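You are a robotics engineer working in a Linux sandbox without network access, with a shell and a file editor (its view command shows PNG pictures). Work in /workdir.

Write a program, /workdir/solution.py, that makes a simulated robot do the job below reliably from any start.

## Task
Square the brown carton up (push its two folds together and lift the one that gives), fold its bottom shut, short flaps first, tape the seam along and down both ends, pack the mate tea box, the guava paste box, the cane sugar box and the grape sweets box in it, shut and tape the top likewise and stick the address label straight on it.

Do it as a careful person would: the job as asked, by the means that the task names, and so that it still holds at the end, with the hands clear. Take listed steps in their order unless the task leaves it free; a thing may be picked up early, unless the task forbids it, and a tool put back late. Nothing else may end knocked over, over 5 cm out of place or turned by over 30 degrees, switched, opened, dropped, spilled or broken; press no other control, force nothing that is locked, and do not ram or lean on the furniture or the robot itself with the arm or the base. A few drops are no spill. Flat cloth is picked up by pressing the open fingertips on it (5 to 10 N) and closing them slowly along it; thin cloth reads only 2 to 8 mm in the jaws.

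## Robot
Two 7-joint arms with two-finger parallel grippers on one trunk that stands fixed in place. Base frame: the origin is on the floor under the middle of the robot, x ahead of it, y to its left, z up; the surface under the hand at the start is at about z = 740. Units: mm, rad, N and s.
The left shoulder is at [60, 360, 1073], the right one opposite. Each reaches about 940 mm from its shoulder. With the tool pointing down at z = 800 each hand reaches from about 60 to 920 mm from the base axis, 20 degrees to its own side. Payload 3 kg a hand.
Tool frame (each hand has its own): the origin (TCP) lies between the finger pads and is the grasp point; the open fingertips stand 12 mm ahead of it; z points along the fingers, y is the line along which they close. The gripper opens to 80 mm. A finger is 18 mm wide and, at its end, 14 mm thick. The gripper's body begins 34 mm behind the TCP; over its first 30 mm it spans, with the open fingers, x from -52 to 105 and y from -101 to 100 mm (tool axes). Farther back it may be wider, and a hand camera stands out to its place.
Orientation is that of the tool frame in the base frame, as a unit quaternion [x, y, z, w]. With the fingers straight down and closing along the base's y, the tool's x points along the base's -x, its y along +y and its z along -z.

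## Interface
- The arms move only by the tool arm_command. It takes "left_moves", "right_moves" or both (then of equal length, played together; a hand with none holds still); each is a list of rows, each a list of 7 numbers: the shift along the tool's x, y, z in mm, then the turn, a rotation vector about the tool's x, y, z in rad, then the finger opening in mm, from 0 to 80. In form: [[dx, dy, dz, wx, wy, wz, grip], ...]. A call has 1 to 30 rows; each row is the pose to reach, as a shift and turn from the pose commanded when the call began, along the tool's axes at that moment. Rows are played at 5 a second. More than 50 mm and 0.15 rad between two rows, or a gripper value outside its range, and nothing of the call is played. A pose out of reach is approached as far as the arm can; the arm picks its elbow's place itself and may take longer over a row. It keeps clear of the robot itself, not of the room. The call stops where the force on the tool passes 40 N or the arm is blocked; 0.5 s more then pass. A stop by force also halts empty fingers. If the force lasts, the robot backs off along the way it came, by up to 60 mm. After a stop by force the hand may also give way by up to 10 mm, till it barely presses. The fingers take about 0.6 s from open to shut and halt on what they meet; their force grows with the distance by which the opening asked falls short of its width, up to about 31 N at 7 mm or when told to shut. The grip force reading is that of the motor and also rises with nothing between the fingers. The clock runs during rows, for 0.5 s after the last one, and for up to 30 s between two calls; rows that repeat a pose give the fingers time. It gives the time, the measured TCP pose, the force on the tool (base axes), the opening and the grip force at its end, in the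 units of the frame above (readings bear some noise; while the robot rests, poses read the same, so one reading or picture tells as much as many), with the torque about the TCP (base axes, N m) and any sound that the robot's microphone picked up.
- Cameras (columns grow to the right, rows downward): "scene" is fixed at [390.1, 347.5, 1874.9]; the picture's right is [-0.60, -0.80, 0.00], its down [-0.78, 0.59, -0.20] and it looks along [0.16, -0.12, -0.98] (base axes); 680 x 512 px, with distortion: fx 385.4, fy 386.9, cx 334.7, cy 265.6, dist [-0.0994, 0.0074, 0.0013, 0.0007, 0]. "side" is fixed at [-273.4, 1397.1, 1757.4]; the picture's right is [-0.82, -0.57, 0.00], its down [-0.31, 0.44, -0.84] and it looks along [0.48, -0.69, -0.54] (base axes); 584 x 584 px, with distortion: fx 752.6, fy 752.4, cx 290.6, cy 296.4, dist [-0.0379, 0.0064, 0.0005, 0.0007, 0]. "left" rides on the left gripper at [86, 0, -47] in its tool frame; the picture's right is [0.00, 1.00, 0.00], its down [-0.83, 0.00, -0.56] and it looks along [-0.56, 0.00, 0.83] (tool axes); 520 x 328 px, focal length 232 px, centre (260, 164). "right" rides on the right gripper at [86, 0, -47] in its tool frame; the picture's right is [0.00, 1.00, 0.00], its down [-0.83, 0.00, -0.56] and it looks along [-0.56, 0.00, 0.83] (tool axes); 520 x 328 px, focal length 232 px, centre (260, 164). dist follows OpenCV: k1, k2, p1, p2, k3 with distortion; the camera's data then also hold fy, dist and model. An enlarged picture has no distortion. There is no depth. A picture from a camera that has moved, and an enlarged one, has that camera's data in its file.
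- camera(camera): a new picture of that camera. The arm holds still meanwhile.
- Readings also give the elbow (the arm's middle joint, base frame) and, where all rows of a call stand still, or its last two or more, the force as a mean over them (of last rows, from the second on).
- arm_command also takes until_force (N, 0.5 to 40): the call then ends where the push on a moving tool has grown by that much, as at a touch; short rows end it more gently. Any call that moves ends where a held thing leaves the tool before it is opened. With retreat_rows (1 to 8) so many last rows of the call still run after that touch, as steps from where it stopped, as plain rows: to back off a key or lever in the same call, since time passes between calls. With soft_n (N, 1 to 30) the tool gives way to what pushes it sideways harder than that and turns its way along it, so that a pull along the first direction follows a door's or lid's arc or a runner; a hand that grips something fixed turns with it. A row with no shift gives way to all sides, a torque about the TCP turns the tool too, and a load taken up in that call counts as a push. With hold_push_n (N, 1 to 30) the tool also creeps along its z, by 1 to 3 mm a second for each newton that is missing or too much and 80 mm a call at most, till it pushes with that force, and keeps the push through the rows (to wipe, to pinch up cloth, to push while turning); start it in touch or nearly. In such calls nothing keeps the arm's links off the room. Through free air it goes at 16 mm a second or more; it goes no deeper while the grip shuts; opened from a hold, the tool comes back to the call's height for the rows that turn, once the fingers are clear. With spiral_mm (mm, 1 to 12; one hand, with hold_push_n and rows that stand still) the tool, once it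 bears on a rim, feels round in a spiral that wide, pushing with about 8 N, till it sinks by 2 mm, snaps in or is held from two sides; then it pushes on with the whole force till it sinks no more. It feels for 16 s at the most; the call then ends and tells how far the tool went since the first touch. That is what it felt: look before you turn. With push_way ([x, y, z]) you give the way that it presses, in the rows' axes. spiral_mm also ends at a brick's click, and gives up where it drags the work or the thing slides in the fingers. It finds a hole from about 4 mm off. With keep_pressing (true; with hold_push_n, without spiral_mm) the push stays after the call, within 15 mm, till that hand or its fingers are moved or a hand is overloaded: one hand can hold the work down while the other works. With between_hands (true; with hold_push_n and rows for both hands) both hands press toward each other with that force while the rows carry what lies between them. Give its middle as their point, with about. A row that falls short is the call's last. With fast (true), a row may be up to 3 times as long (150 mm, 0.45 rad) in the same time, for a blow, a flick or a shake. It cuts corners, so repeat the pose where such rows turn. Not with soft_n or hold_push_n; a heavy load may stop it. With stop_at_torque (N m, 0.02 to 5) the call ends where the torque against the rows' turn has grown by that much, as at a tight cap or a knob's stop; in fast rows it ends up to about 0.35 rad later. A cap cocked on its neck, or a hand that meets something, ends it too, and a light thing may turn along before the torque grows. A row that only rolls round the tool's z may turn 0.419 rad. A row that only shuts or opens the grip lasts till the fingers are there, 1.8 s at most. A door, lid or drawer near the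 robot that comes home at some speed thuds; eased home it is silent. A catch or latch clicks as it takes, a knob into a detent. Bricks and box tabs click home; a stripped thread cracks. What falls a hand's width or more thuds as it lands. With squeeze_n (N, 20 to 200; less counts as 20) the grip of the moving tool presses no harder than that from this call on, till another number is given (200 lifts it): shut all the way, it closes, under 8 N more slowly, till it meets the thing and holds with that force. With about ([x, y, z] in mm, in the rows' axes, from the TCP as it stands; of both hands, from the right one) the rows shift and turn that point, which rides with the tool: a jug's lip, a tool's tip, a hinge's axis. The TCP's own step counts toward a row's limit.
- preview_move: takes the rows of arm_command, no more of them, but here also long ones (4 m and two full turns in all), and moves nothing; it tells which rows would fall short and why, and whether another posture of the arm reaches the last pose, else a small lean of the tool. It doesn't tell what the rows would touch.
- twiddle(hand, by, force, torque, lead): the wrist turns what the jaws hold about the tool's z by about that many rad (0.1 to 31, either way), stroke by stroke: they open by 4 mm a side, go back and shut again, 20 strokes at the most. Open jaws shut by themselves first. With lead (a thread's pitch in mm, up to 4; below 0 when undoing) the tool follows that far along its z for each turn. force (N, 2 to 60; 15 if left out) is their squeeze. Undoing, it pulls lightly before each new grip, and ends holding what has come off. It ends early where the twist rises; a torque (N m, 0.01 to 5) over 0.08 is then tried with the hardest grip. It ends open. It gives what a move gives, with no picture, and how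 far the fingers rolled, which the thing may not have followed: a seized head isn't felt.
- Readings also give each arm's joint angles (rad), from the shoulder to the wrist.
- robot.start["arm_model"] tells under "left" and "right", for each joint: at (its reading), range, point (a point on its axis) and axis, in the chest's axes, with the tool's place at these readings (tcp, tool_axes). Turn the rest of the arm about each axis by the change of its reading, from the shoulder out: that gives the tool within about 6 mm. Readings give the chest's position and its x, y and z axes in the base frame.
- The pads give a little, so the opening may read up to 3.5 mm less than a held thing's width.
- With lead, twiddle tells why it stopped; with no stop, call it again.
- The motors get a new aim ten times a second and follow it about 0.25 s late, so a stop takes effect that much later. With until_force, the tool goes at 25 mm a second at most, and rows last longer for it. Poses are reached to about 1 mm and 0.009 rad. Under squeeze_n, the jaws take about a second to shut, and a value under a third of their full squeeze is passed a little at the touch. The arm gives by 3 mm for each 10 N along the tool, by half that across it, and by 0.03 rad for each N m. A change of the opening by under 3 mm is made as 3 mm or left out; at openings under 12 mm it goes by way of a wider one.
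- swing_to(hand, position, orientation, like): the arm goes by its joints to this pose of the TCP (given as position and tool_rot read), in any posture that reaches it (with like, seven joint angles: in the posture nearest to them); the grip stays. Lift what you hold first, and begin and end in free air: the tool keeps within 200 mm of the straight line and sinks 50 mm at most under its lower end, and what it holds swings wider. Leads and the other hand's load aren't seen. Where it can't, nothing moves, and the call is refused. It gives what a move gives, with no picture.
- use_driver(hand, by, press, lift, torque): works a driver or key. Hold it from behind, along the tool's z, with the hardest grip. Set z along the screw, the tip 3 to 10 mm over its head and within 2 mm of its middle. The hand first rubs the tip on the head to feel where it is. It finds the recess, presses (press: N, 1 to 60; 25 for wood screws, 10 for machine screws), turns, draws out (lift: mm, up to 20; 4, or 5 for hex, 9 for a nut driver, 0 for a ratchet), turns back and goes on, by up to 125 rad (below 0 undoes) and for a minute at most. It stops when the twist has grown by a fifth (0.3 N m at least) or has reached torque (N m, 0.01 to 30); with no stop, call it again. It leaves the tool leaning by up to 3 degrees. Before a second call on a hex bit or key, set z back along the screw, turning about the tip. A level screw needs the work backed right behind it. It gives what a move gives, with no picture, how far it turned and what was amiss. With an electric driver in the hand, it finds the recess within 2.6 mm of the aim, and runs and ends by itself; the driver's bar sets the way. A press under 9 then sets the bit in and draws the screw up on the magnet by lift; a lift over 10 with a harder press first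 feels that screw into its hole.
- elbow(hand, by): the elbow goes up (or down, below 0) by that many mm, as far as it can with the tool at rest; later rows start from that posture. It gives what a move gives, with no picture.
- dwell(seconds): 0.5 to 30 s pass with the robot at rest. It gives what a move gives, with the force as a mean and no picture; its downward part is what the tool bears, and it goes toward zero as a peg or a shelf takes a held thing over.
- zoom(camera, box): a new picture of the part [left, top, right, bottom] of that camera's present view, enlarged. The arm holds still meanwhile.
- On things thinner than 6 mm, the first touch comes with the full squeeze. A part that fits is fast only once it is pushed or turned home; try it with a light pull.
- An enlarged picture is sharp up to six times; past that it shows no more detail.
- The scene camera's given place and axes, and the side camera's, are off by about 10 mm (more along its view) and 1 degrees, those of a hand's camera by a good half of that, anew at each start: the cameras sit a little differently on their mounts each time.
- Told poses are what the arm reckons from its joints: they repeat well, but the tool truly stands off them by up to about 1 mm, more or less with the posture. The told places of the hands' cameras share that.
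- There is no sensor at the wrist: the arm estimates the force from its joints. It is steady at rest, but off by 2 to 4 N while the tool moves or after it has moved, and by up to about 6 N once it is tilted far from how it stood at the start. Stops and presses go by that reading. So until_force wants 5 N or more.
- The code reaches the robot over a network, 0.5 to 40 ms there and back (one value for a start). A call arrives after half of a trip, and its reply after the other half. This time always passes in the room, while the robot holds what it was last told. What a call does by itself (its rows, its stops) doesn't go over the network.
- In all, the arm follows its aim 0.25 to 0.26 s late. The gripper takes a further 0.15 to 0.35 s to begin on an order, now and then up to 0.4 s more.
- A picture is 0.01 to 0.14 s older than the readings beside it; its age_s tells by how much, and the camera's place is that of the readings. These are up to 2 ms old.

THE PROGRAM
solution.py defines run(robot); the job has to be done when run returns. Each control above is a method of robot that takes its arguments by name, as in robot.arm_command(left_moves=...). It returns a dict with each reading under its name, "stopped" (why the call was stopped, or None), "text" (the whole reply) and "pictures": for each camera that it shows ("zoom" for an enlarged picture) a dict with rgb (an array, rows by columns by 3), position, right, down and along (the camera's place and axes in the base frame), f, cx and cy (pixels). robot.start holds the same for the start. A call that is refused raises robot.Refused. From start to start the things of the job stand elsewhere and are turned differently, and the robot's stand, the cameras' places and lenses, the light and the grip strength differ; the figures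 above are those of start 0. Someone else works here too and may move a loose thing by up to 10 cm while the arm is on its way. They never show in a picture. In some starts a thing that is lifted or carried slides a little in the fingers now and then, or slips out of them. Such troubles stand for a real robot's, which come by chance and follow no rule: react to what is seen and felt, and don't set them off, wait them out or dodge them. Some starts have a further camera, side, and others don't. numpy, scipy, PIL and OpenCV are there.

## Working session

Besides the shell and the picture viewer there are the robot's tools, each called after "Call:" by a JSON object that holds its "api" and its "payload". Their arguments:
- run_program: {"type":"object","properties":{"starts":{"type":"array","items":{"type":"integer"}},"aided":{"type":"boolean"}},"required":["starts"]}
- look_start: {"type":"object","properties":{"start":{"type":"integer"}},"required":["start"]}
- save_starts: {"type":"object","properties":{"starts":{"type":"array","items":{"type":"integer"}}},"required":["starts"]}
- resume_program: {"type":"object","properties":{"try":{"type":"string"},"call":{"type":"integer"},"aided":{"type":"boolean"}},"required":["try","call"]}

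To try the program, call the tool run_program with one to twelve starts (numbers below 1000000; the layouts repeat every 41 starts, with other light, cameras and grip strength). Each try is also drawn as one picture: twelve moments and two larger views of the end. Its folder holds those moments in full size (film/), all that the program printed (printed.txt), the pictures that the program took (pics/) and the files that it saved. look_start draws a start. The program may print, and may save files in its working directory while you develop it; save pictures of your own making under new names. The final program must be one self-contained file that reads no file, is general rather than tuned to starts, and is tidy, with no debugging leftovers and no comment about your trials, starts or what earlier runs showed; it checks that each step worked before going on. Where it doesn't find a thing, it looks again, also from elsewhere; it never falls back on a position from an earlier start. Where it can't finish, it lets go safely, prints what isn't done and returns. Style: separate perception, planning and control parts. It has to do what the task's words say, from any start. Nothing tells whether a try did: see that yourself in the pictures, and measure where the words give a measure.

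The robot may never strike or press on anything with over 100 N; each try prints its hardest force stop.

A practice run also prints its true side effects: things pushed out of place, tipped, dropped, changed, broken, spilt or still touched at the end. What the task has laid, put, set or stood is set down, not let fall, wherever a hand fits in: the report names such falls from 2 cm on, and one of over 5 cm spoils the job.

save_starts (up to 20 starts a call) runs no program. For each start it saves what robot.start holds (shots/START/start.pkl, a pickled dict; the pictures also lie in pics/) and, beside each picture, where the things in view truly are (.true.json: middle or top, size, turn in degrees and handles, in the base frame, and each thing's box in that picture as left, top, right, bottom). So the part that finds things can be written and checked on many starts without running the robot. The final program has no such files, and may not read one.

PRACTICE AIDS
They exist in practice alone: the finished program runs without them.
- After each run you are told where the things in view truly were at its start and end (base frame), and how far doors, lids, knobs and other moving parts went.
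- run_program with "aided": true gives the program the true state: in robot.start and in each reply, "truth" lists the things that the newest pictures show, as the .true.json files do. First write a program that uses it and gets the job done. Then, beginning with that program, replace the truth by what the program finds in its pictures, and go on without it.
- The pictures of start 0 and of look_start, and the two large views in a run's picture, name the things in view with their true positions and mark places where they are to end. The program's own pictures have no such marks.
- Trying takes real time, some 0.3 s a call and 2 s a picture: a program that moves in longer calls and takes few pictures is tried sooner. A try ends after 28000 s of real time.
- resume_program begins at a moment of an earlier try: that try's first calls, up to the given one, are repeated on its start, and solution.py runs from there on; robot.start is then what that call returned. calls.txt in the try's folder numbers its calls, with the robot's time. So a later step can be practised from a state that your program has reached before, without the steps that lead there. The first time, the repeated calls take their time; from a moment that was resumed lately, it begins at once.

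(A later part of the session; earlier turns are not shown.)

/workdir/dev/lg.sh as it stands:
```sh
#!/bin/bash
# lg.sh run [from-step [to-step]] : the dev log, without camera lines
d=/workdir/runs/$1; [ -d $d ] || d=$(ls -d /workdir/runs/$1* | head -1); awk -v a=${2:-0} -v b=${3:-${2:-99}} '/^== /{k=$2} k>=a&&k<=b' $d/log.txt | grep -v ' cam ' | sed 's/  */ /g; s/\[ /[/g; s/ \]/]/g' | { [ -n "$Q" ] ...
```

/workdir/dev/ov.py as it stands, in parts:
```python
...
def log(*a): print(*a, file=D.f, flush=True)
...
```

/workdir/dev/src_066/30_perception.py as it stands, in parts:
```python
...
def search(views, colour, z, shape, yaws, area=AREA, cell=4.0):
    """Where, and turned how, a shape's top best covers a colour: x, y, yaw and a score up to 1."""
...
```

```bash
cd /workdir && W=200 dev/lg.sh 066_start2/ 4 8 | tail -n +76 | sed 's/_run_module_as_main//; s/| C\[[^]]*\] y-9[01] t90 w91/|/; s/bb=90 fb=9[01] lb=9. rb=9.//' | grep -v "MOVED\|sync" | head -105; python3 - <<'E'
import glob,re
for f in sorted(glob.glob('/workdir/runs/06*/log.txt')):
    last=None
    for l in open(f):
        m=re.search(r'GUN droop (-?\d+) dx (-?\d+) dz (-?\d+)',l)
        if l.startswith('=='): last=None
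        if m:
            v=[int(x) for x in m.groups()]
            if last and (abs(v[1]-last[1])>3 or abs(v[0]-last[0])>3): print(f.split('/')[3], l[:40], last, v)
            last=v
E
```

```text
#196 281s bring/travel R[573 -255 1244] F[-1.4 5.4 -6.2] w22 |  rt=17 GUN droop 0 dx -0 dz 0 f20
#197 284s bring/travel R[573 -254 1051] F[-1.6 5.4 -5.6] w22 |  rt=17 GUN droop 0 dx -1 dz 0 f20
 gun_sag -> -2.1392294048189795
 angle right end 53 of [53.4 48.1 42.7 37.4 32.]
#200 287s catches/roll R[572 -275 972] F[-0.6 4.4 -4.3] w22 |  rt=17 GUN droop 0 dx 0 dz -0 f20
#201 289s catches/roll R[573 -260 972] F[-0.4 -3.2 -3.6] w24 |  rt=17 GUN droop 0 dx 2 dz 0 f20 heard: rip
#202 291s catches/roll R[574 -256 1008] F[-0.5 0.4 -5.9] w25 |  rt=17 GUN droop -0 dx 2 dz 0 f20 heard: rip
#203 292s catches/roll R[573 -268 1010] F[0.9 5.5 -5.1] w23 |  rt=17 GUN droop 0 dx 3 dz 0 f20
#204 296s lay_tape/roll R[574 -211 1091] F[-0.6 5.1 -6.1] w22 |  rt=17 GUN droop -0 dx 3 dz 0 f20
#205 300s lay_tape/roll R[576 -133 1128] F[-0.7 4.4 -5.6] w22 |  rt=17 GUN droop 0 dx 3 dz 0 f20
#206 302s lay_tape/roll R[576 -118 1129] F[0.8 2.4 10.2] w22 |  rt=17 GUN droop 0 dx 3 dz 0 f20 heard: rip
#207 304s lay_tape/roll R[578 -72 1124] F[-1.5 2.4 6.9] w22 |  rt=17 GUN droop -0 dx 3 dz 1 f20 heard: rip, rip
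#208 306s lay_tape/release_carton L[579 81 1016] F[0.6 -2.2 -0.5] w72 |  rt=17 GUN droop -0 dx 3 dz 0 f20
#209 308s travel/rise L[579 81 1213] F[0.3 -1.5 0.2] w72 |  rt=17 GUN droop -1 dx 3 dz -0 f20
#211 311s park/travel L[440 570 1212] F[-0.2 -0.5 1.3] w72 |  rt=17 GUN droop -1 dx 3 dz 0 f20
#212 316s lay_tape/roll R[580 47 1132] F[0.9 3.9 10.2] w22 |  rt=17 GUN droop -1 dx 2 dz -0 f20 heard: rip, rip
#213 319s lay_tape/roll R[582 154 1129] F[0.1 2.5 6.5] w22 |  rt=17 GUN droop -2 dx 3 dz -0 f20 heard: rip, rip
#214 324s lay_tape/roll R[584 247 1084] F[-2.1 4.5 -0.7] w22 |  rt=17 GUN droop -2 dx 3 dz 0 f20
#215 327s lay_tape/roll R[585 311 1022] F[-0.1 4.6 -3.9] w22 |  rt=17 GUN droop -2 dx 3 dz 0 f19
 angle left end -85 of [-84.6 -79.8 -75.]
#217 330s lay_tape/roll R[585 323 974] F[-0.8 4.5 -5.2] w22 |  rt=17 GUN droop -2 dx 4 dz -0 f20
#219 333s hold_carton/travel L[580 19 1212] F[-0.3 0. 1.2] w72 |  rt=17 GUN droop -2 dx 3 dz -1 f20
#220 335s hold_carton/travel L[579 19 1011] F[-0.9 -1.2 1.6] w72 |  rt=17 GUN droop -2 dx 4 dz -0 f20
#221 337s lay_tape/hold_carton L[580 19 954] F[0.6 -1.3 0.4] w72 |  rt=17 GUN droop -2 dx 4 dz -0 f20
#222 339s lay_tape/hold_carton L[580 19 951] F[-1.3 0.7 9.1] w72 |  rt=17 GUN droop -2 dx 4 dz 0 f20
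#223 340s lay_tape/roll R[583 311 976] F[0.9 13.6 -3.7] w23 | C[501 16 876] y-92 t90 w91  rt=17 GUN droop -2 dx 3 dz -0 f20 heard: rip
#224 342s lay_tape/roll R[583 310 941] F[-0.6 10. -3.6] w23 | C[501 16 876] y-92 t90 w91  rt=17 GUN droop -2 dx 3 dz -0 f20 heard: rip
#225 344s lay_tape/roll R[585 321 950] F[0.5 2.9 -4.2] w23 | C[501 16 876] y-92 t90 w91  rt=17 GUN droop -2 dx 3 dz -1 f20
#226 346s lay_tape/release_carton L[579 20 1016] F[-0.2 -1.9 -0.4] w72 |  rt=17 GUN droop -2 dx 3 dz -0 f20
#227 347s travel/rise L[580 20 1213] F[-0.8 -1.7 0.5] w72 |  rt=17 GUN droop -2 dx 3 dz -0 f20
#229 351s park/travel L[439 570 1211] F[-1. -0.5 -0.2] w72 |  rt=17 GUN droop -2 dx 3 dz -0 f20
#230 357s lay_tape/roll R[579 50 1186] F[-0.2 4.5 -4.2] w22 |  rt=17 GUN droop -1 dx 2 dz 0 f20 heard: snap
#232 362s put_gun_back/bring R[654 -262 1096] F[-1.6 2. -3.] w22 |  rt=17 GUN droop -2 dx 3 dz -1 f20
#233 367s put_gun_back/bring R[538 -416 938] F[-1.7 -1.4 -5.3] w22 |  rt=17 GUN droop -2 dx 3 dz -0 f20
#234 372s tape/put_gun_back R[625 -394 808] F[-0.5 -1.3 -3.6] w22 |  rt=17 GUN droop 1 dx 4 dz 0 f20
#235 375s tape/put_gun_back R[643 -388 779] F[-1.4 0.7 -0.7] w22 |  rt=17 stopped in row 12 (right hand): the force on the tool changed by as much as 
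#236 376s put_gun_back/grip R[642 -389 777] F[-1.7 0.4 -0.5] w50 |  rt=17 
#237 377s tape/put_gun_back R[642 -379 826] F[-0.9 -1. -0.2] w50 |  rt=17 
#238 380s travel/rise L[440 570 1211] F[-1.3 -0.2 -0.1] w72 R[640 -371 1138] F[-2.9 0.2 -1.3] w50 |  rt=17 
#241 382s look_from/travel L[559 209 1129] F[-0.7 -1.5 1.5] w80 R[562 -170 1129] F[-2.3 -0.3 -0.5] w80 |  rt=17 
 carton [578.9 15.9 -1.3] skew 0.8 [87.6 86.8 89.6 90.] sup 0.83/769 moved [-1.7 -4.5 -0.] err[1.1 -0.4 0.5] -0.3 |  rt=17
 is_taped -> True
== 5 putting the tape gun back (after call 243)
== 6 laying the carton down (after call 243)
#245 386s swing/swing swing_to R[524 -158 1183] F[2.9 2.2 -3.1] w80 |  rt=17 
#246 390s tip_over/travel L[532 192 1184] F[1. -3.6 -0.8] w36 R[523 -158 1182] F[2.7 1.9 -3.9] w36 |  rt=17 
#247 392s tip_over/travel L[532 191 901] F[-0.1 -3.8 1.2] w36 R[524 -157 900] F[1.9 2.4 -4.2] w36 |  rt=17 
 carton [577.6 15.3 -1.7] skew 0.6 [87.7 92.9 91.1 90.] sup 0.52/665 moved [-1.3 -0.5 -0.4] err[-0.2 -0.2 0.5] -0.7 |  rt=17
#250 393s /tip_over L[531 148 901] F[0.9 -4. 0.7] w36 R[524 -113 900] F[2.5 2.1 -4.1] w36 |  rt=17 
#251 394s /tip_over L[533 143 901] F[0.4 12.8 4.2] w36 R[526 -110 900] F[2.6 -13.9 -1.2] w36 |  rt=17 
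#252 400s /tip_over L[619 141 884] F[-1. 10.7 -0.3] w36 R[614 -112 883] F[1.4 -10.5 -3.6] w36 | C[593 15 911] y-91 t179 w91  rt=17 
#253 402s /tip_over L[620 141 869] F[-0.4 11.4 -0.6] w36 R[614 -112 869] F[1.2 -12.1 -3.] w36 | C[593 15 896] y-91 t179 w91  rt=17 
#254 403s /tip_over L[620 180 871] F[-0.4 -2.9 0.5] w36 R[611 -150 870] F[2. 2.1 -4.4] w36 | C[592 16 895] y-92 t180 w91  rt=17 
#255 406s travel/rise L[619 180 1159] F[0.2 -4.1 1.1] w36 R[611 -149 1158] F[1.5 1.2 -3.] w36 | C[592 16 895] y-92 t180 w91  rt=17 
#258 410s look_from/travel L[571 206 1130] F[0.4 -1.9 1.1] w80 R[572 -174 1130] F[-2.1 -0.2 -1.3] w80 | C[592 16 895] y-92 t180 w91  rt=17 
 carton [593.6 18.2 -1.2] skew -0.1 [-0.2 3.4 1.2 16.3] sup 0.90/876 moved [2.6 2.6 0.1] err[1.5 2.1 0.4] 0.8 | C[592 16 895] y-92 t180 w91  rt=17
== 7 standing the carton on its bottom (after call 260)
#262 413s park/travel R[440 -570 1130] F[-2.3 -0.4 -0.8] w80 | C[592 16 895] y-92 t180 w91  rt=17 
#263 417s swing/swing swing_to L[424 22 1190] F[1.1 -3.4 1.3] w80 | C[592 16 895] y-92 t180 w91  rt=17 
#264 418s stand_up/travel L[424 22 1190] F[0.6 -3.7 1.7] w50 | C[592 16 895] y-92 t180 w91  rt=17 
#265 420s stand_up/travel L[424 21 895] F[0.6 -3. 2.5] w50 | C[592 16 895] y-92 t180 w91  rt=17 
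 carton [595.4 21.6 -2.3] skew -0.1 [0.9 2.9 1.7 11.5] sup 0.42/430 moved [1.9 3.4 -1.1] err[3.4 5.4 0.4] -0.3 | C[592 16 895] y-92 t180 w91  rt=17
#268 422s /stand_up L[479 21 895] F[1.2 -4.1 2.2] w50 | C[592 16 895] y-92 t180 w91  rt=17 
#269 424s stand_up/grip L[479 21 895] F[0.9 -4.1 2.8] w3 | C[592 16 895] y-92 t180 w91  rt=17 
#270 430s /stand_up L[652 15 947] F[-0.2 -1. -0.1] w3 | C[655 12 834] y-90 t93 w91  rt=17 
#271 432s /stand_up L[652 15 917] F[0.7 -0.6 0.2] w3 |  rt=17 
#272 434s let_go/grip L[652 15 917] F[0.5 -0.6 0.6] w30 |  rt=17 
#273 435s stand_up/let_go L[652 15 967] F[-0.9 -0.5 0.4] w30 |  rt=17 
#274 437s travel/rise L[651 15 1130] F[-0.1 -0.1 0.1] w30 R[440 -570 1130] F[-2.7 0.7 -0.1] w80 |  rt=17 
#277 439s look_from/travel L[555 205 1130] F[-0.2 -0.7 0.4] w80 R[555 -175 1130] F[-2.6 -1. -1.3] w80 |  rt=17 
 carton [577.4 13.1 0.4] skew -0.0 [0.8 1. -0.9 19.9] sup 0.75/797 moved [2.4 -1.9 0.4] err[1.2 0.6 0.3] 0.4 |  rt=17
== 8 opening the top (after call 279)
#282 444s spread/travel L[632 53 1129] F[-1. -1.3 0.2] w80 R[520 -26 1130] F[-2.7 0.4 0.6] w80 |  rt=17 
#283 446s spread/travel L[631 53 978] F[-0.5 -1.4 1.2] w80 R[520 -27 978] F[-3.4 0.5 -1.] w80 |  rt=17 
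 carton [575.2 13.8 0.6] skew -0.8 [0.9 1.5 1. 15.9] sup 0.75/1187 moved [-2.2 0.7 0.2] err[-1. 0.5 0.3] 0.6 |  rt=17
#286 447s /spread L[631 53 930] F[0.2 -2.8 2.7] w79 R[520 -24 937] F[-4. 5.7 17.] w78 | bb=90 fb=90 lb=92 lt=-4 rb=93 rt=31 
#287 450s /spread L[688 53 918] F[2.3 0. 3.9] w79 R[469 -20 940] F[-2. 2. 15.8] w79 | C[647 -17 838] y-103 t104 w91 bb=90 bt=-9 fb=90 ft=-97 lb=92 lt=-18 rb=93 rt=14 stopped in row 
#288 452s /spread L[692 54 913] F[0.5 1.1 2.2] w79 R[463 -18 941] F[-1.1 0.9 10.] w79 | C[637 -12 833] y-102 t102 w91 bb=90 bt=-8 fb=90 ft=-97 lb=92 lt=-18 rb=93 rt=15 stopped in ro
#289 455s /spread L[695 53 908] F[-0.5 -0.9 -0.8] w80 R[458 -23 924] F[-1.7 -0.1 1.7] w80 | C[612 7 821] y-88 t97 w91 bb=90 fb=90 ft=-59 lb=92 lt=-18 rb=93 rt=17 stopped in row 17 (
 SETBACK stopped in row 17 (right hand): the force on the tool passed its limit at 42 N (the readings are from after the stop); the commanded pose is now the measured one
#290 457s /stand_back L[694 54 949] F[-0.2 -1.4 -1.] w80 | C[607 3 813] y-89 t94 w91 bb=90 fb=90 ft=-58 lb=92 lt=-18 rb=92 rt=17 
#291 458s stand_back/rise L[694 54 1131] F[-0.7 -1.2 0.8] w80 | C[605 4 811] y-89 t93 w91 bb=90 fb=90 ft=-58 lb=92 lt=-18 rb=92 rt=17 
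#292 460s /stand_back R[457 -22 965] F[-3. -0.5 -0.7] w80 | C[596 3 802] y-89 t90 w91 bb=90 fb=90 ft=-58 lb=92 lt=-18 rb=92 rt=17 
#293 461s stand_back/rise R[457 -24 1133] F[-3.1 0. -0.1] w80 | C[596 3 802] y-89 t90 w91 bb=90 fb=90 ft=-58 lb=92 lt=-18 rb=92 rt=17 
#296 465s look_from/travel L[556 202 1131] F[-1.5 -1.6 0.6] w80 R[558 -178 1129] F[-2.1 -0.4 0.5] w80 | C[596 3 802] y-89 t90 w91 bb=90 fb=90 ft=-58 lb=92 lt=-18 rb=92 rt=17 
 carton [567.4 5.3 1.2] skew -0.0 [-1.3 6.2 -19.3 16.9] sup 0.35/403 moved [-9.9 -7.8 0.8] err[48.2 3.9 0.3] 0.2 | C[596 3 802] y-89 t90 w91 bb=90 fb=90 ft=-58 lb=92 lt=-18 rb=92 rt=17
 carton [548.8 4.7 1.5] skew 0.0 [-39.2 -28.1 -20.6 16.9] sup 0.33/444 moved [-28.5 -8.4 1.2] err[29.6 3.8 0.3] 0.5 | C[596 3 802] y-89 t90 w91 bb=90 fb=90 ft=-58 lb=92 lt=-18 rb=92 rt=17
 carton [563.1 5.6 1.1] skew -0.0 [-4.4 -15.6 -17.8 16.3] sup 0.29/348 moved [-14.3 -7.5 0.7] err[43.8 4.1 0.3] 0.1 | C[596 3 802] y-89 t90 w91 bb=90 fb=90 ft=-58 lb=92 lt=-18 rb=92 rt=17
 carton [492.3 348.8 -89.6] skew -0.0 [2.6 1. -4.2 19.9] sup 0.12/62 moved [-7.7 -7.2 -2.] err[-103.2 269. 0.3] 89.4 | C[596 3 802] y-89 t90 w91 bb=90 fb=90 ft=-58 lb=92 lt=-18 rb=92 rt=17
 carton [493.6 351. -90.7] skew -0.0 [-52.1 -52. -4.2 0.] sup 0.13/93 moved [-6.4 -5. -3.1] err[-103.3 271.2 0.3] 88.3 | C[596 3 802] y-89 t90 w91 bb=90 fb=90 ft=-58 lb=92 lt=-18 rb=92 rt=17
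 carton [500.4 355.7 -95.6] skew -0.0 [-25.7 -26. -5.7 0.] sup 0.17/115 moved [0.4 -0.3 -8.] err[-103.2 276.3 0.3] 83.4 | C[596 3 802] y-89 t90 w91 bb=90 fb=90 ft=-58 lb=92 lt=-18 rb=92 rt=17
#301 468s look_from/travel L[617 114 1160] F[-1.6 0.5 1.7] w80 R[618 -266 1160] F[-2.2 -0.5 0.7] w80 | C[596 3 802] y-89 t90 w91 bb=90 fb=90 ft=-58 lb=92 lt=-18 rb=92 rt=17 
 carton [543.6 4.4 0.9] skew -0.0 [-26.2 -3.8 -23.9 17.6] sup 0.36/874 moved [-33.7 -8.7 0.5] err[24.4 2.5 0.3] -0.1 | C[596 3 802] y-89 t90 w91 bb=90 fb=90 ft=-58 lb=92 lt=-18 rb=92 rt=17
 carton [529.1 4.4 1.] skew -0.0 [-40.9 -9.1 -23.6 17.3] sup 0.55/1384 moved [-48.3 -8.7 0.6] err[9.9 2.8 0.3] 0.0 | C[596 3 802] y-89 t90 w91 bb=90 fb=90 ft=-58 lb=92 lt=-18 rb=92 rt=17
 carton [585.3 5.5 1.1] skew -0.0 [11.8 -31.5 -23.9 17.1] sup 0.32/840 moved [8. -7.6 0.7] err[66.1 4. 0.3] 0.1 | C[596 3 802] y-89 t90 w91 bb=90 fb=90 ft=-58 lb=92 lt=-18 rb=92 rt=17
 carton [492. 384.7 -80.4] skew -0.0 [0.8 1. -1.3 19.9] sup 0.06/35 moved [-4. 0.7 -0.8] err[-91.1 306. 0.3] -81.4 | C[596 3 802] y-89 t90 w91 bb=90 fb=90 ft=-58 lb=92 lt=-18 rb=92 rt=17
 carton [491. 382. -84.8] skew -0.0 [-51.6 -52. -5.4 0.] sup 0.08/54 moved [-5. -2. -5.2] err[-98.1 302.5 0.3] -85.8 | C[596 3 802] y-89 t90 w91 bb=90 fb=90 ft=-58 lb=92 lt=-18 rb=92 rt=17
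 carton [488.6 373.3 -82.2] skew -0.0 [-29.5 -26. -4. 0.] sup 0.10/66 moved [-7.4 -10.7 -2.6] err[-97. 294.2 0.3] -83.2 | C[596 3 802] y-89 t90 w91 bb=90 fb=90 ft=-58 lb=92 lt=-18 rb=92 rt=17
== 8 opening the top (after call 303)
#306 472s spread/travel L[582 46 1131] F[-0.2 -1.4 0.7] w80 R[472 -37 1131] F[-2.9 0.7 0.] w80 | C[596 3 802] y-89 t90 w91 bb=90 fb=90 ft=-58 lb=92 lt=-18 rb=92 rt=17 
#307 474s spread/travel L[582 45 979] F[-0.1 -1.2 0.4] w80 R[471 -37 979] F[-1.8 0.5 0.4] w80 | C[596 3 802] y-89 t90 w91 bb=90 fb=90 ft=-58 lb=92 lt=-18 rb=92 rt=17 
 carton [518.2 2.9 1.] skew -0.9 [-57.9 -1.3 -18. 16.8] sup 0.65/921 moved [-10.8 -1.5 -0.1] err[-1. 0. 0.3] -0.0 | C[596 3 802] y-89 t90 w91 bb=90 fb=90 ft=-58 lb=92 lt=-18 rb=92 rt=17
 SETBACK the carton seems to have been moved
END 309 C[596 3 802] y-89 t90 w91 bb=90 fb=90 ft=-58 lb=92 lt=-18 rb=92 rt=17
061_start6 #120 172s _run_code/tape R[ 693 -266 107 [0, -1, 0] [20, 0, 1]
062_start1 #194 286s _run_module_as_main/stand_back [3, 1, -2] [-3, 0, -2]
062_start1 #195 288s stand_back/rise L[ 594   94 11 [-3, 0, -2] [-13, -1, -1]
062_start2 #137 193s tape/take_gun R[ 574 -406  867 [-2, -4, -2] [5, -2, 0]
062_start2 #174 284s tape/put_gun_back R[ 647 -386  [5, 0, 4] [0, -1, 2]
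062_start2 #237 358s tape/take_gun R[ 574 -419  866 [-1, -4, -2] [4, -4, -1]
062_start26 #193 289s _run_module_as_main/stand_back [3, -2, 1] [14, -1, 1]
062_start26 #219 317s look_from/travel R[ 578  -44 1 [12, -2, 2] [21, -3, 3]
062_start26 #223 321s stand_back/rise L[ 652  132 11 [21, -2, 3] [13, -3, 4]
062_start26 #224 323s _run_module_as_main/stand_back [13, -3, 4] [21, -4, 4]
062_start6 #191 279s look_from/travel R[ 562  -93 1 [1, -1, 0] [5, -2, 1]
062_start6 #195 284s stand_back/rise L[ 643   86 11 [2, -4, 1] [16, -6, 3]
062_start6 #196 285s _run_module_as_main/stand_back [16, -6, 3] [21, -6, 4]
062_start6 #233 322s stand_back/rise L[ 642   86 11 [21, -5, 4] [13, -6, 4]
062_start6 #234 323s _run_module_as_main/stand_back [13, -6, 4] [21, -6, 4]
066_start2 #147 210s catches/roll R[ 572 -279  974] [-1, -3, -1] [-2, 110, -3]
066_start2 #151 217s catches/roll R[ 573 -278  974] [-3, 111, -3] [-3, 116, -4]
```

```bash
cd /workdir && cat src/30_perception.py | sed -n 1,253p; sed -n 96,107p src/10_geometry.py; cat dev/ed.py dev/fk.sh; sed -n 1,60p dev/fake.py
```

```text
# ======================================================================== perception

# Colours as log(red / green), log(blue / green) under white light.
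COLOURS = {
    'table': (-0.21, 0.19), 'brown': (0.21, -0.28), 'red': (1.0, -0.1),
    'green': (-0.5, -0.65), 'yellow': (0.23, -1.0), 'purple': (0.39, 0.49),
}
# In the carton's dim inside, colours are faint; there they are told by how they differ from the board.
DIM_COLOURS = {
    'white': (-0.16, 0.26), 'brown': (0, 0), 'red': (0.42, 0.15),
    'green': (-0.25, -0.03), 'yellow': (0.03, -0.5), 'purple': (0.15, 0.65),
}
AREA = vec((280, 1120), (-800, 820))     # the x and y limits of all that is looked at


def lookup(image, uv, outside=0.0):
    """Interpolated values of an image at pixel positions of any shape."""
    flat = uv.reshape(-1, 2).astype(np.float32)
    padded = np.resize(flat, (-(-len(flat) // 512), 512, 2))
    values = cv2.remap(image, padded, None, cv2.INTER_LINEAR, borderValue=(outside,) * 3)
    return values.reshape(-1, *image.shape[2:])[:len(flat)].reshape(uv.shape[:-1] + image.shape[2:])


def plane_points(z, cell, area=AREA):
    xs, ys = (np.arange(low, high, cell) for low, high in area)
    return np.stack(np.broadcast_arrays(xs[:, None], ys[None], z), -1)


@dataclass
class Lens:
    """What is learnt about a hand's camera: the error of its mount and its colour cast."""
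    error: np.ndarray = field(default_factory=lambda: np.zeros(6))
    cast: np.ndarray = field(default_factory=lambda: np.zeros(2))

    def correction(self):
        return frame(cv2.Rodrigues(np.radians(self.error[3:]))[0], self.error[:3])


class View:
    """One picture of a hand's camera."""

    def __init__(self, picture, tool, opening, lens):
        self.lens = lens
        self.told = frame(np.c_[picture['right'], picture['down'], picture['along']], picture['position'])
        self.focal, self.centre = picture['f'], vec(picture['cx'], picture['cy']) - 0.5
        self.rgb = np.asarray(picture['rgb'], np.float32)
        logs = np.log(cv2.GaussianBlur(self.rgb, (0, 0), 0.8) + 6)
        self.chroma = logs[..., [0, 2]] - logs[..., [1]]
        self.brightness = logs[..., 1]
        self.tints = {}
        fingers = self.silhouette(placed(tool, finger_shape(opening)))
        self.clear = 1 - cv2.dilate(fingers, np.ones((31, 31), np.uint8)).astype(np.float32)

    @property
    def pose(self):
        return self.told @ self.lens.correction()

    def project(self, points):
        """Pixel positions; points behind the camera land far outside the picture."""
        local = carry(inverse(self.pose), points)
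        uv = self.centre + self.focal * local[..., :2] / np.maximum(local[..., 2:], 1)
        return np.where(local[..., 2:] > 12, uv, -9999.0)

    def sample(self, image, points):
        return lookup(image, self.project(points))

    def silhouette(self, shape, scale=1):
        mask = np.zeros(np.multiply(self.rgb.shape[:2], scale), np.uint8)
        for prism in shape:
            uv = self.project(edge_points(prism, 9)).reshape(-1, 2)
            uv = (uv[uv[:, 0] > -9999] + 0.5) * scale - 0.5
            if len(uv) > 2:
                cv2.fillConvexPoly(mask, cv2.convexHull(np.round(uv * 8).astype(np.int32)), 1, shift=3)
        return mask

    def tint(self, colour):
        """How well each pixel matches a colour, from 0 to 1."""
        if colour not in self.tints:
            chroma = self.chroma - self.lens.cast
            if colour == 'other':
                match = 1 - self.tint('table')
            elif colour == 'white':
                level = np.median(self.brightness[self.tint('table') > 0.5]) if self.tint('table').max() > 0.5 else 4.5
                match = np.clip((self.brightness - level) / 0.3 - 0.7, 0, 1) * (np.hypot(*chroma.T).T < 0.15)
            else:
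                full = np.linalg.norm(COLOURS[colour])
                hue = unit(COLOURS[colour])
                strength, off = chroma @ hue, np.abs(chroma @ vec(-hue[1], hue[0]))
                match = (np.clip((strength - min(0.35 * full, 0.2)) / 0.09, 0, 1)
                         * np.clip((0.06 + 0.3 * strength - off) / 0.07, 0, 1))
                if colour == 'brown':
                    match *= np.clip((0.75 - strength) / 0.1, 0, 1)
            self.tints[colour] = match.astype(np.float32)
        return self.tints[colour]

    def adapt(self, points):
        """Tell colours anew, as they look in the dim inside of the carton that these points fill."""
        logs = np.log(cv2.GaussianBlur(self.rgb, (0, 0), 1.5) + 3)
        chroma = logs[..., [0, 2]] - logs[..., [1]]
        chroma -= np.median(self.sample(chroma, points), axis=0)
        nearest = np.argmin([np.linalg.norm(chroma - colour, axis=-1) for colour in DIM_COLOURS.values()], axis=0)
        for index, colour in enumerate(DIM_COLOURS):
            self.tints[colour] = np.float32(nearest == index)
            self.tints[colour + ' and white'] = np.maximum(self.tints[colour], self.tints['white'])


def learn_colour_cast(views):
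    """The table fills most of the views, and its colour is known."""
    chroma = np.concatenate([view.chroma[::4, ::4].reshape(-1, 2) for view in views])
    table = np.array(COLOURS['table'])
    for _ in range(5):
        table = np.median(chroma[np.linalg.norm(chroma - table, axis=1) < 0.17], axis=0)
    views[0].lens.cast = table - COLOURS['table']


def learn_mounts(views, lenses):
    """Find the errors of the cameras' mounts: the rays to one point must meet, from whatever pose."""
    cell = 1.25
    points = plane_points(TABLE, cell)
    sift, matcher = cv2.SIFT_create(1200, contrastThreshold=0.02), cv2.BFMatcher()
    found = []
    for view in views:
        uv = view.project(points)
        near = np.linalg.norm(points - view.pose[:3, 3], axis=-1) < 750
        mask = cv2.erode(((lookup(view.clear, uv) > 0.99) & near).astype(np.uint8), np.ones((15, 15), np.uint8))
        keys, marks = sift.detectAndCompute(lookup(view.rgb.mean(-1), uv).astype(np.uint8), mask)
        if len(keys) > 10:
            spots = (np.array([key.pt[::-1] for key in keys]) - 0.25) * cell + AREA[:, 0]
            rays = carry(inverse(view.pose), np.c_[spots, np.full(len(keys), TABLE)])
            found.append((view, rays / np.linalg.norm(rays, axis=1)[:, None], marks))
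    pairs = []
    for (a, rays_a, marks_a), (b, rays_b, marks_b) in itertools.combinations(found, 2):
        good = [m for m, n in matcher.knnMatch(marks_a, marks_b, k=2) if m.distance < 0.75 * n.distance]
        if good:
            pairs.append((a, b, rays_a[[m.queryIdx for m in good]], rays_b[[m.trainIdx for m in good]]))

    def misses(errors):
        for lens, error in zip(lenses, errors.reshape(-1, 6)):
            lens.error = error
        poses = {view: view.pose for view in views}
        out = []
        for a, b, rays_a, rays_b in pairs:
            base = unit(poses[b][:3, 3] - poses[a][:3, 3])
            plane_a, plane_b = np.cross(base, rays_a @ poses[a][:3, :3].T), np.cross(base, rays_b @ poses[b][:3, :3].T)
            out.append(np.cross(plane_a, plane_b) @ base / np.sqrt(np.sum(plane_a ** 2 + plane_b ** 2, 1)) * a.focal)
        return np.concatenate(out + [errors / np.tile([12, 12, 12, 1.5, 1.5, 1.5], len(lenses))])

    errors = np.zeros(6 * len(lenses))
    for scale in (4, 1, 0.4) if pairs else ():
        errors = least_squares(misses, errors, loss='cauchy', f_scale=scale, max_nfev=25).x
    return int(np.sum(np.abs(misses(errors)) < 1))


def overhead(views, colour, z, cell, area=AREA):
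    """For the cells of a level plane: the summed match of a colour, and how many views see the cell."""
    points = plane_points(z, cell, area)
    match, seen = np.zeros((2, *points.shape[:2]), np.float32)
    for view in views:
        uv = view.project(points)
        clear = lookup(view.clear, uv)
        match += lookup(view.tint(colour), uv) * clear
        seen += clear
    return match, seen


def search(views, colour, z, shape, yaws, area=AREA, cell=4.0):
    """Where, and turned how, a shape's top best covers a colour: x, y, yaw and a score up to 1."""
    match, seen = overhead(views, colour, z, cell, area)
    evidence = match / np.maximum(seen, 1)
    radius = int(np.linalg.norm(outline(shape)[:, :2], axis=1).max() / cell) + 6
    best = (0, 0, 0, -1)
    for yaw in yaws:
        inside = np.zeros((2 * radius + 1,) * 2, np.uint8)
        for prism in placed(planar(0, 0, yaw), shape):
            cv2.fillConvexPoly(inside, np.round((prism[1, :, 1::-1] / cell + radius) * 8).astype(np.int32), 1, shift=3)
        rim = cv2.dilate(inside, np.ones((9, 9), np.uint8)) - inside
        score = cv2.filter2D(evidence, -1, inside / inside.sum() - 0.7 * rim / rim.sum(), borderType=cv2.BORDER_CONSTANT)
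        at = np.unravel_index(score.argmax(), score.shape)
        if score[at] > best[3]:
            best = (*(area[:, 0] + cell * np.array(at)), yaw, score[at])
    return vec(*best)


def contour(view, shape, points):
    """Which of a shape's edge points lie on its silhouette, with their outward normals."""
    uv = view.project(points)
    along = np.gradient(uv, axis=1)
    length = np.linalg.norm(along, axis=-1)
    normal = along[..., ::-1] * (1, -1) / np.maximum(length, 1e-6)[..., None]
    mask = view.silhouette(shape, 3).astype(np.float32)
    ahead, behind = (lookup(mask, (uv + d * normal + 0.5) * 3 - 0.5) for d in (0.8, -0.8))
    normal *= np.sign(behind - ahead)[..., None]
    chosen = (np.abs(behind - ahead) > 0.9) & (length > 0.7) & (length < 200)
    chosen &= np.minimum(*(lookup(view.clear, uv + d * normal) for d in (3, -3))) > 0.99
    chosen[:, [0, -1]] = False
    return chosen, uv[chosen], normal[chosen], np.minimum(length[chosen], 12)


def edge_offsets(view, colour, uv, normal, reach):
    """Along each normal: how far off the border of the colour lies, and whether there is one."""
    steps = np.arange(-reach - 3, reach + 3.25, 0.5)
    line = uv[:, None] + normal[:, None] * steps[:, None]
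    rgb, match = lookup(view.rgb, line), lookup(view.tint(colour), line)
    contrast = np.linalg.norm(rgb[:, 8:-4] - rgb[:, 4:-8], axis=-1)
    border = np.clip(np.maximum(match[:, :-12], match[:, 2:-10]) - np.maximum(match[:, 12:], match[:, 11:-1]), 0, 1)
    border *= lookup(view.clear, line[:, 12:]) * lookup(view.clear, line[:, :-12])
    offsets = steps[6:-6]
    peak = np.argmax(np.minimum(contrast, 60) * border / (1 + (offsets / reach) ** 2) + contrast * border / 50, axis=1)
    rows = np.arange(len(uv))
    window = np.abs(offsets - offsets[peak, None]) <= 1.5
    strongest = np.max(contrast * window, axis=1, keepdims=True)
    weight = window * np.maximum(contrast - 0.6 * strongest, 0) + 1e-9 * window
    return weight @ offsets / weight.sum(1), (border[rows, peak] > 0.4) & (contrast[rows, peak] > 6)


@dataclass
class Fit:
    values: np.ndarray
    support: float      # share of the visible silhouette along which the picture has an edge
    length: float       # of that part of the silhouette, in pixels


def fit(views, colour, shape_of, start, slack, reaches=(14, 10, 6, 4, 3, 2)):
    """Adjust a shape's parameters until its silhouette lies on the border of a colour in all views."""
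    def points_of(values):
        return np.concatenate([edge_points(prism, 14) for prism in shape_of(values)])

    start, slack = np.array(start, float), np.array(slack, float)
    values, agreed, visible = start.copy(), 0.0, 0.0
    for reach in reaches:
        shape, points = shape_of(values), points_of(values)
        nudged = [points_of(values + 0.2 * step) for step in np.eye(len(values))]
        slopes, offsets, weights, visible = [np.zeros((0, len(values)))], [[]], [[]], 0.0
        for view in views:
            chosen, uv, normal, length = contour(view, shape, points)
            if len(uv):
                offset, found = edge_offsets(view, colour, uv, normal, reach)
                slope = [np.sum((view.project(other[chosen]) - uv) * normal, 1) / 0.2 for other in nudged]
                slopes.append(np.transpose(slope)[found])
                offsets.append(offset[found])
                weights.append(length[found])
                visible += length.sum()
        slopes, offsets, weights = map(np.concatenate, (slopes, offsets, weights))
        step = np.zeros(len(values))
        for scale in np.geomspace(reach, 0.2 * reach + 0.1, 5):
            trust = weights / 4 / (1 + ((offsets - slopes @ step) / scale) ** 2) ** 2
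            step = np.linalg.solve(slopes.T * trust @ slopes + np.diag(slack ** -2),
                                   slopes.T * trust @ offsets + (start - values) / slack ** 2)
        values += step
        agreed = weights[np.abs(offsets - slopes @ step) < 1.2].sum()
    return Fit(values, agreed / max(visible, 1), agreed)


def corners(size):
    return grid(*[(-s / 2, s / 2) for s in size])


def pointing_down(heading, lean=0.0, roll=0.0):
    """Tool orientation with the fingers down and the camera toward `heading`.

    `lean` tips the hand's top toward the camera's side, `roll` tips it to the left of that side.
    """
    return turn(Z, heading) @ turn(Y, lean) @ turn(X, 180 - roll)


def sub(p,*pairs):
    p='/workdir/src/'+p if '/' not in p else p
    s=open(p).read()
    for a,b in zip(pairs[::2],pairs[1::2]):
        assert a in s,(p,a)
        s=s.replace(a,b)
    open(p,'w').write(s)
def cut(p,a,b,new):
    p='/workdir/src/'+p if '/' not in p else p
    s=open(p).read(); i=s.index(a); j=s.index(b,i) if b else len(s)
    open(p,'w').write(s[:i]+new+s[j:])
#!/bin/bash
# fk.sh layouts... : offline kinematic check on two processors
cd /workdir; a=(); b=(); i=0; for n in "$@"; do if ((i++ % 2)); then a+=($n); else b+=($n); fi; done
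python3 dev/fake.py ${a[@]} > /tmp/f1 2>&1 & python3 dev/fake.py ${b[@]} > /tmp/f2 2>&1; wait; cat /tmp/f1 /tmp/f2 | sed 's/edge [0-9]* foot [0-9]* //' | sort -n | cut -c1-${W:-420}
# kinematic stand-in: checks plans of all layouts without the simulator
exec(open('/workdir/dev/ld.py').read())
import json,viz,traceback
import os
V=os.environ.get('V')
class Fake:
    class Refused(Exception): pass
    def __init__(s,n):
        s.start=pickle.load(open(f'/workdir/shots/{n}/start.pkl','rb')); s.start.pop('pictures'); st=s.start
        ch=frame(np.transpose(st['chest axes']),st['chest position']); s.m={h:Arm(st['arm_model'][h],ch,SIDE[h]) for h in HANDS}
        s.q={h:s.m[h].at.copy() for h in HANDS}; s.P={h:frame(Rotation.from_quat(st[h+'_tool_rot']).as_matrix(),st[h+'_position']) for h in HANDS}; s.w=both(80); s.t=0; s.notes={}; s.tag=''; s.job=None
    def rep(s,text=''):
        r=dict(text=text,stopped=None,clock=s.t)
        for h in HANDS: r.update({h+'_position':s.P[h][:3,3],h+'_tool_rot':Rotation.from_matrix(s.P[h][:3,:3]).as_quat(),h+'_contact_force':[0,0,0],h+'_grip_width':s.w[h],h+'_joint angles':s.q[h]})
        return r
    def note(s,k,v):
        k=s.tag+':'+k; s.notes[k]=min(s.notes.get(k,1e9),v)
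    def mutual(s):
        if np.linalg.norm(s.P['left'][:3,3]-s.P['right'][:3,3])>520: return
        sh={};cap={}
        for h in HANDS:
            own=finger_shape(s.w[h])+hand_body_shape()[:3]
            if h=='right' and s.w[h]==0 and s.tag.startswith('tap'): own=own+placed(inverse(GUN_GRIP),gun_shape())
            sh[h]=placed(s.P[h],own); pt=s.m[h].forward(s.q[h])[2]; fl=carry(s.P[h],(0,0,-125))
            cap[h]=np.vstack([np.linspace(a,b,6) for a,b in ((pt[3],pt[5]),(pt[5],pt[6]),(pt[6],fl))])
        g=np.linalg.norm(cap['left'][:,None]-cap['right'][None],axis=-1).min()-105
        G={'cc':g}
        for a,b in (HANDS,HANDS[::-1]):
            for i,pr in enumerate(sh[a]): G['%s%d-h'%(a[0],i)]=distance_to([pr],outline(sh[b],6)).min(); G['%s%d-c'%(a[0],i)]=distance_to([pr],cap[b]).min()-52
        k=min(G,key=G.get)
        if G[k]<(-8 if k[1:]=='2-h' else 0): s.note('mutual@%s %s'%([f.name for f in traceback.extract_stack() if f.name not in ('go','work','move','call','arm_command','mutual','travel')][-1],k),G[k])
    def arm_command(s,**k):
        P00=dict(s.P)
        for i in range(len(k.get('left_moves') or k['right_moves'])):
            if i%2: s.mutual()
            for h in HANDS:
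                if h+'_moves' not in k: continue
                P0=P00[h]; row=k[h+'_moves'][i]
                P=P0@frame(Rotation.from_rotvec(row[3:6]).as_matrix(),row[:3]); d,a=apart(P,s.P[h]); assert d<=50 and a<=8.59
                q=s.m[h].solve(P,s.q[h])
                if q is None:
                    s.note(h[0]+' UNREACH',0)
                    if V: print('UNREACH',s.tag,[f.name for f in traceback.extract_stack()[-6:-3]],h,P[:3,3],s.q[h])
                else:
                    s.q[h]=q; L=s.m[h].limits; sp=np.minimum(q-L[:,0],L[:,1]-q)
                    if sp.min()<.05: s.note(h[0]+' j%d'%(sp.argmin()+1),sp.min())
                    if q[3]<.6: s.note(h[0]+' stretch',q[3])
                s.P[h]=P; s.w[h]=row[6]
                if P[2,3]<1050 and s.job.room.things:
                    skip=[n for n in s.job.room.things if np.linalg.norm(s.job.room.things[n][:2,3]-P[:2,3])<62]
                    c=s.job.room.clearance(hand_points([P],row[6] or 22),skip)
                    if c<2: s.note(h[0]+' gap',c)
        if V=='2' and s.tag.startswith('tap'): print(s.tag,[f.name for f in traceback.extract_stack()[-6:-3]][-2:],*[(s.P[h][:3,3].round(),s.q[h],s.m[h].forward(s.q[h])[2][3].round()) for h in HANDS if h+'_moves' in k])
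        s.t+=len(k.get('left_moves') or k['right_moves'])/5+.5; return s.rep()
    def swing_to(s,hand,position,orientation,like):
        for q in np.linspace(s.q[hand],like,12):
            s.q[hand]=q; s.P[hand]=s.m[hand].forward(q)[0]; s.mutual()
        s.P[hand]=frame(Rotation.from_quat(orientation).as_matrix(),position); s.q[hand]=np.array(like); s.t+=4; s.sw=getattr(s,'sw',0)+1; [s.note('swing with load',0) for _ in [0] if s.w[hand]==0 and s.tag[:3] in('tap','pac','sti','put')]; return s.rep()
    def elbow(s,**k): return s.rep()
    def preview_move(s,**k): return dict(text='')
```

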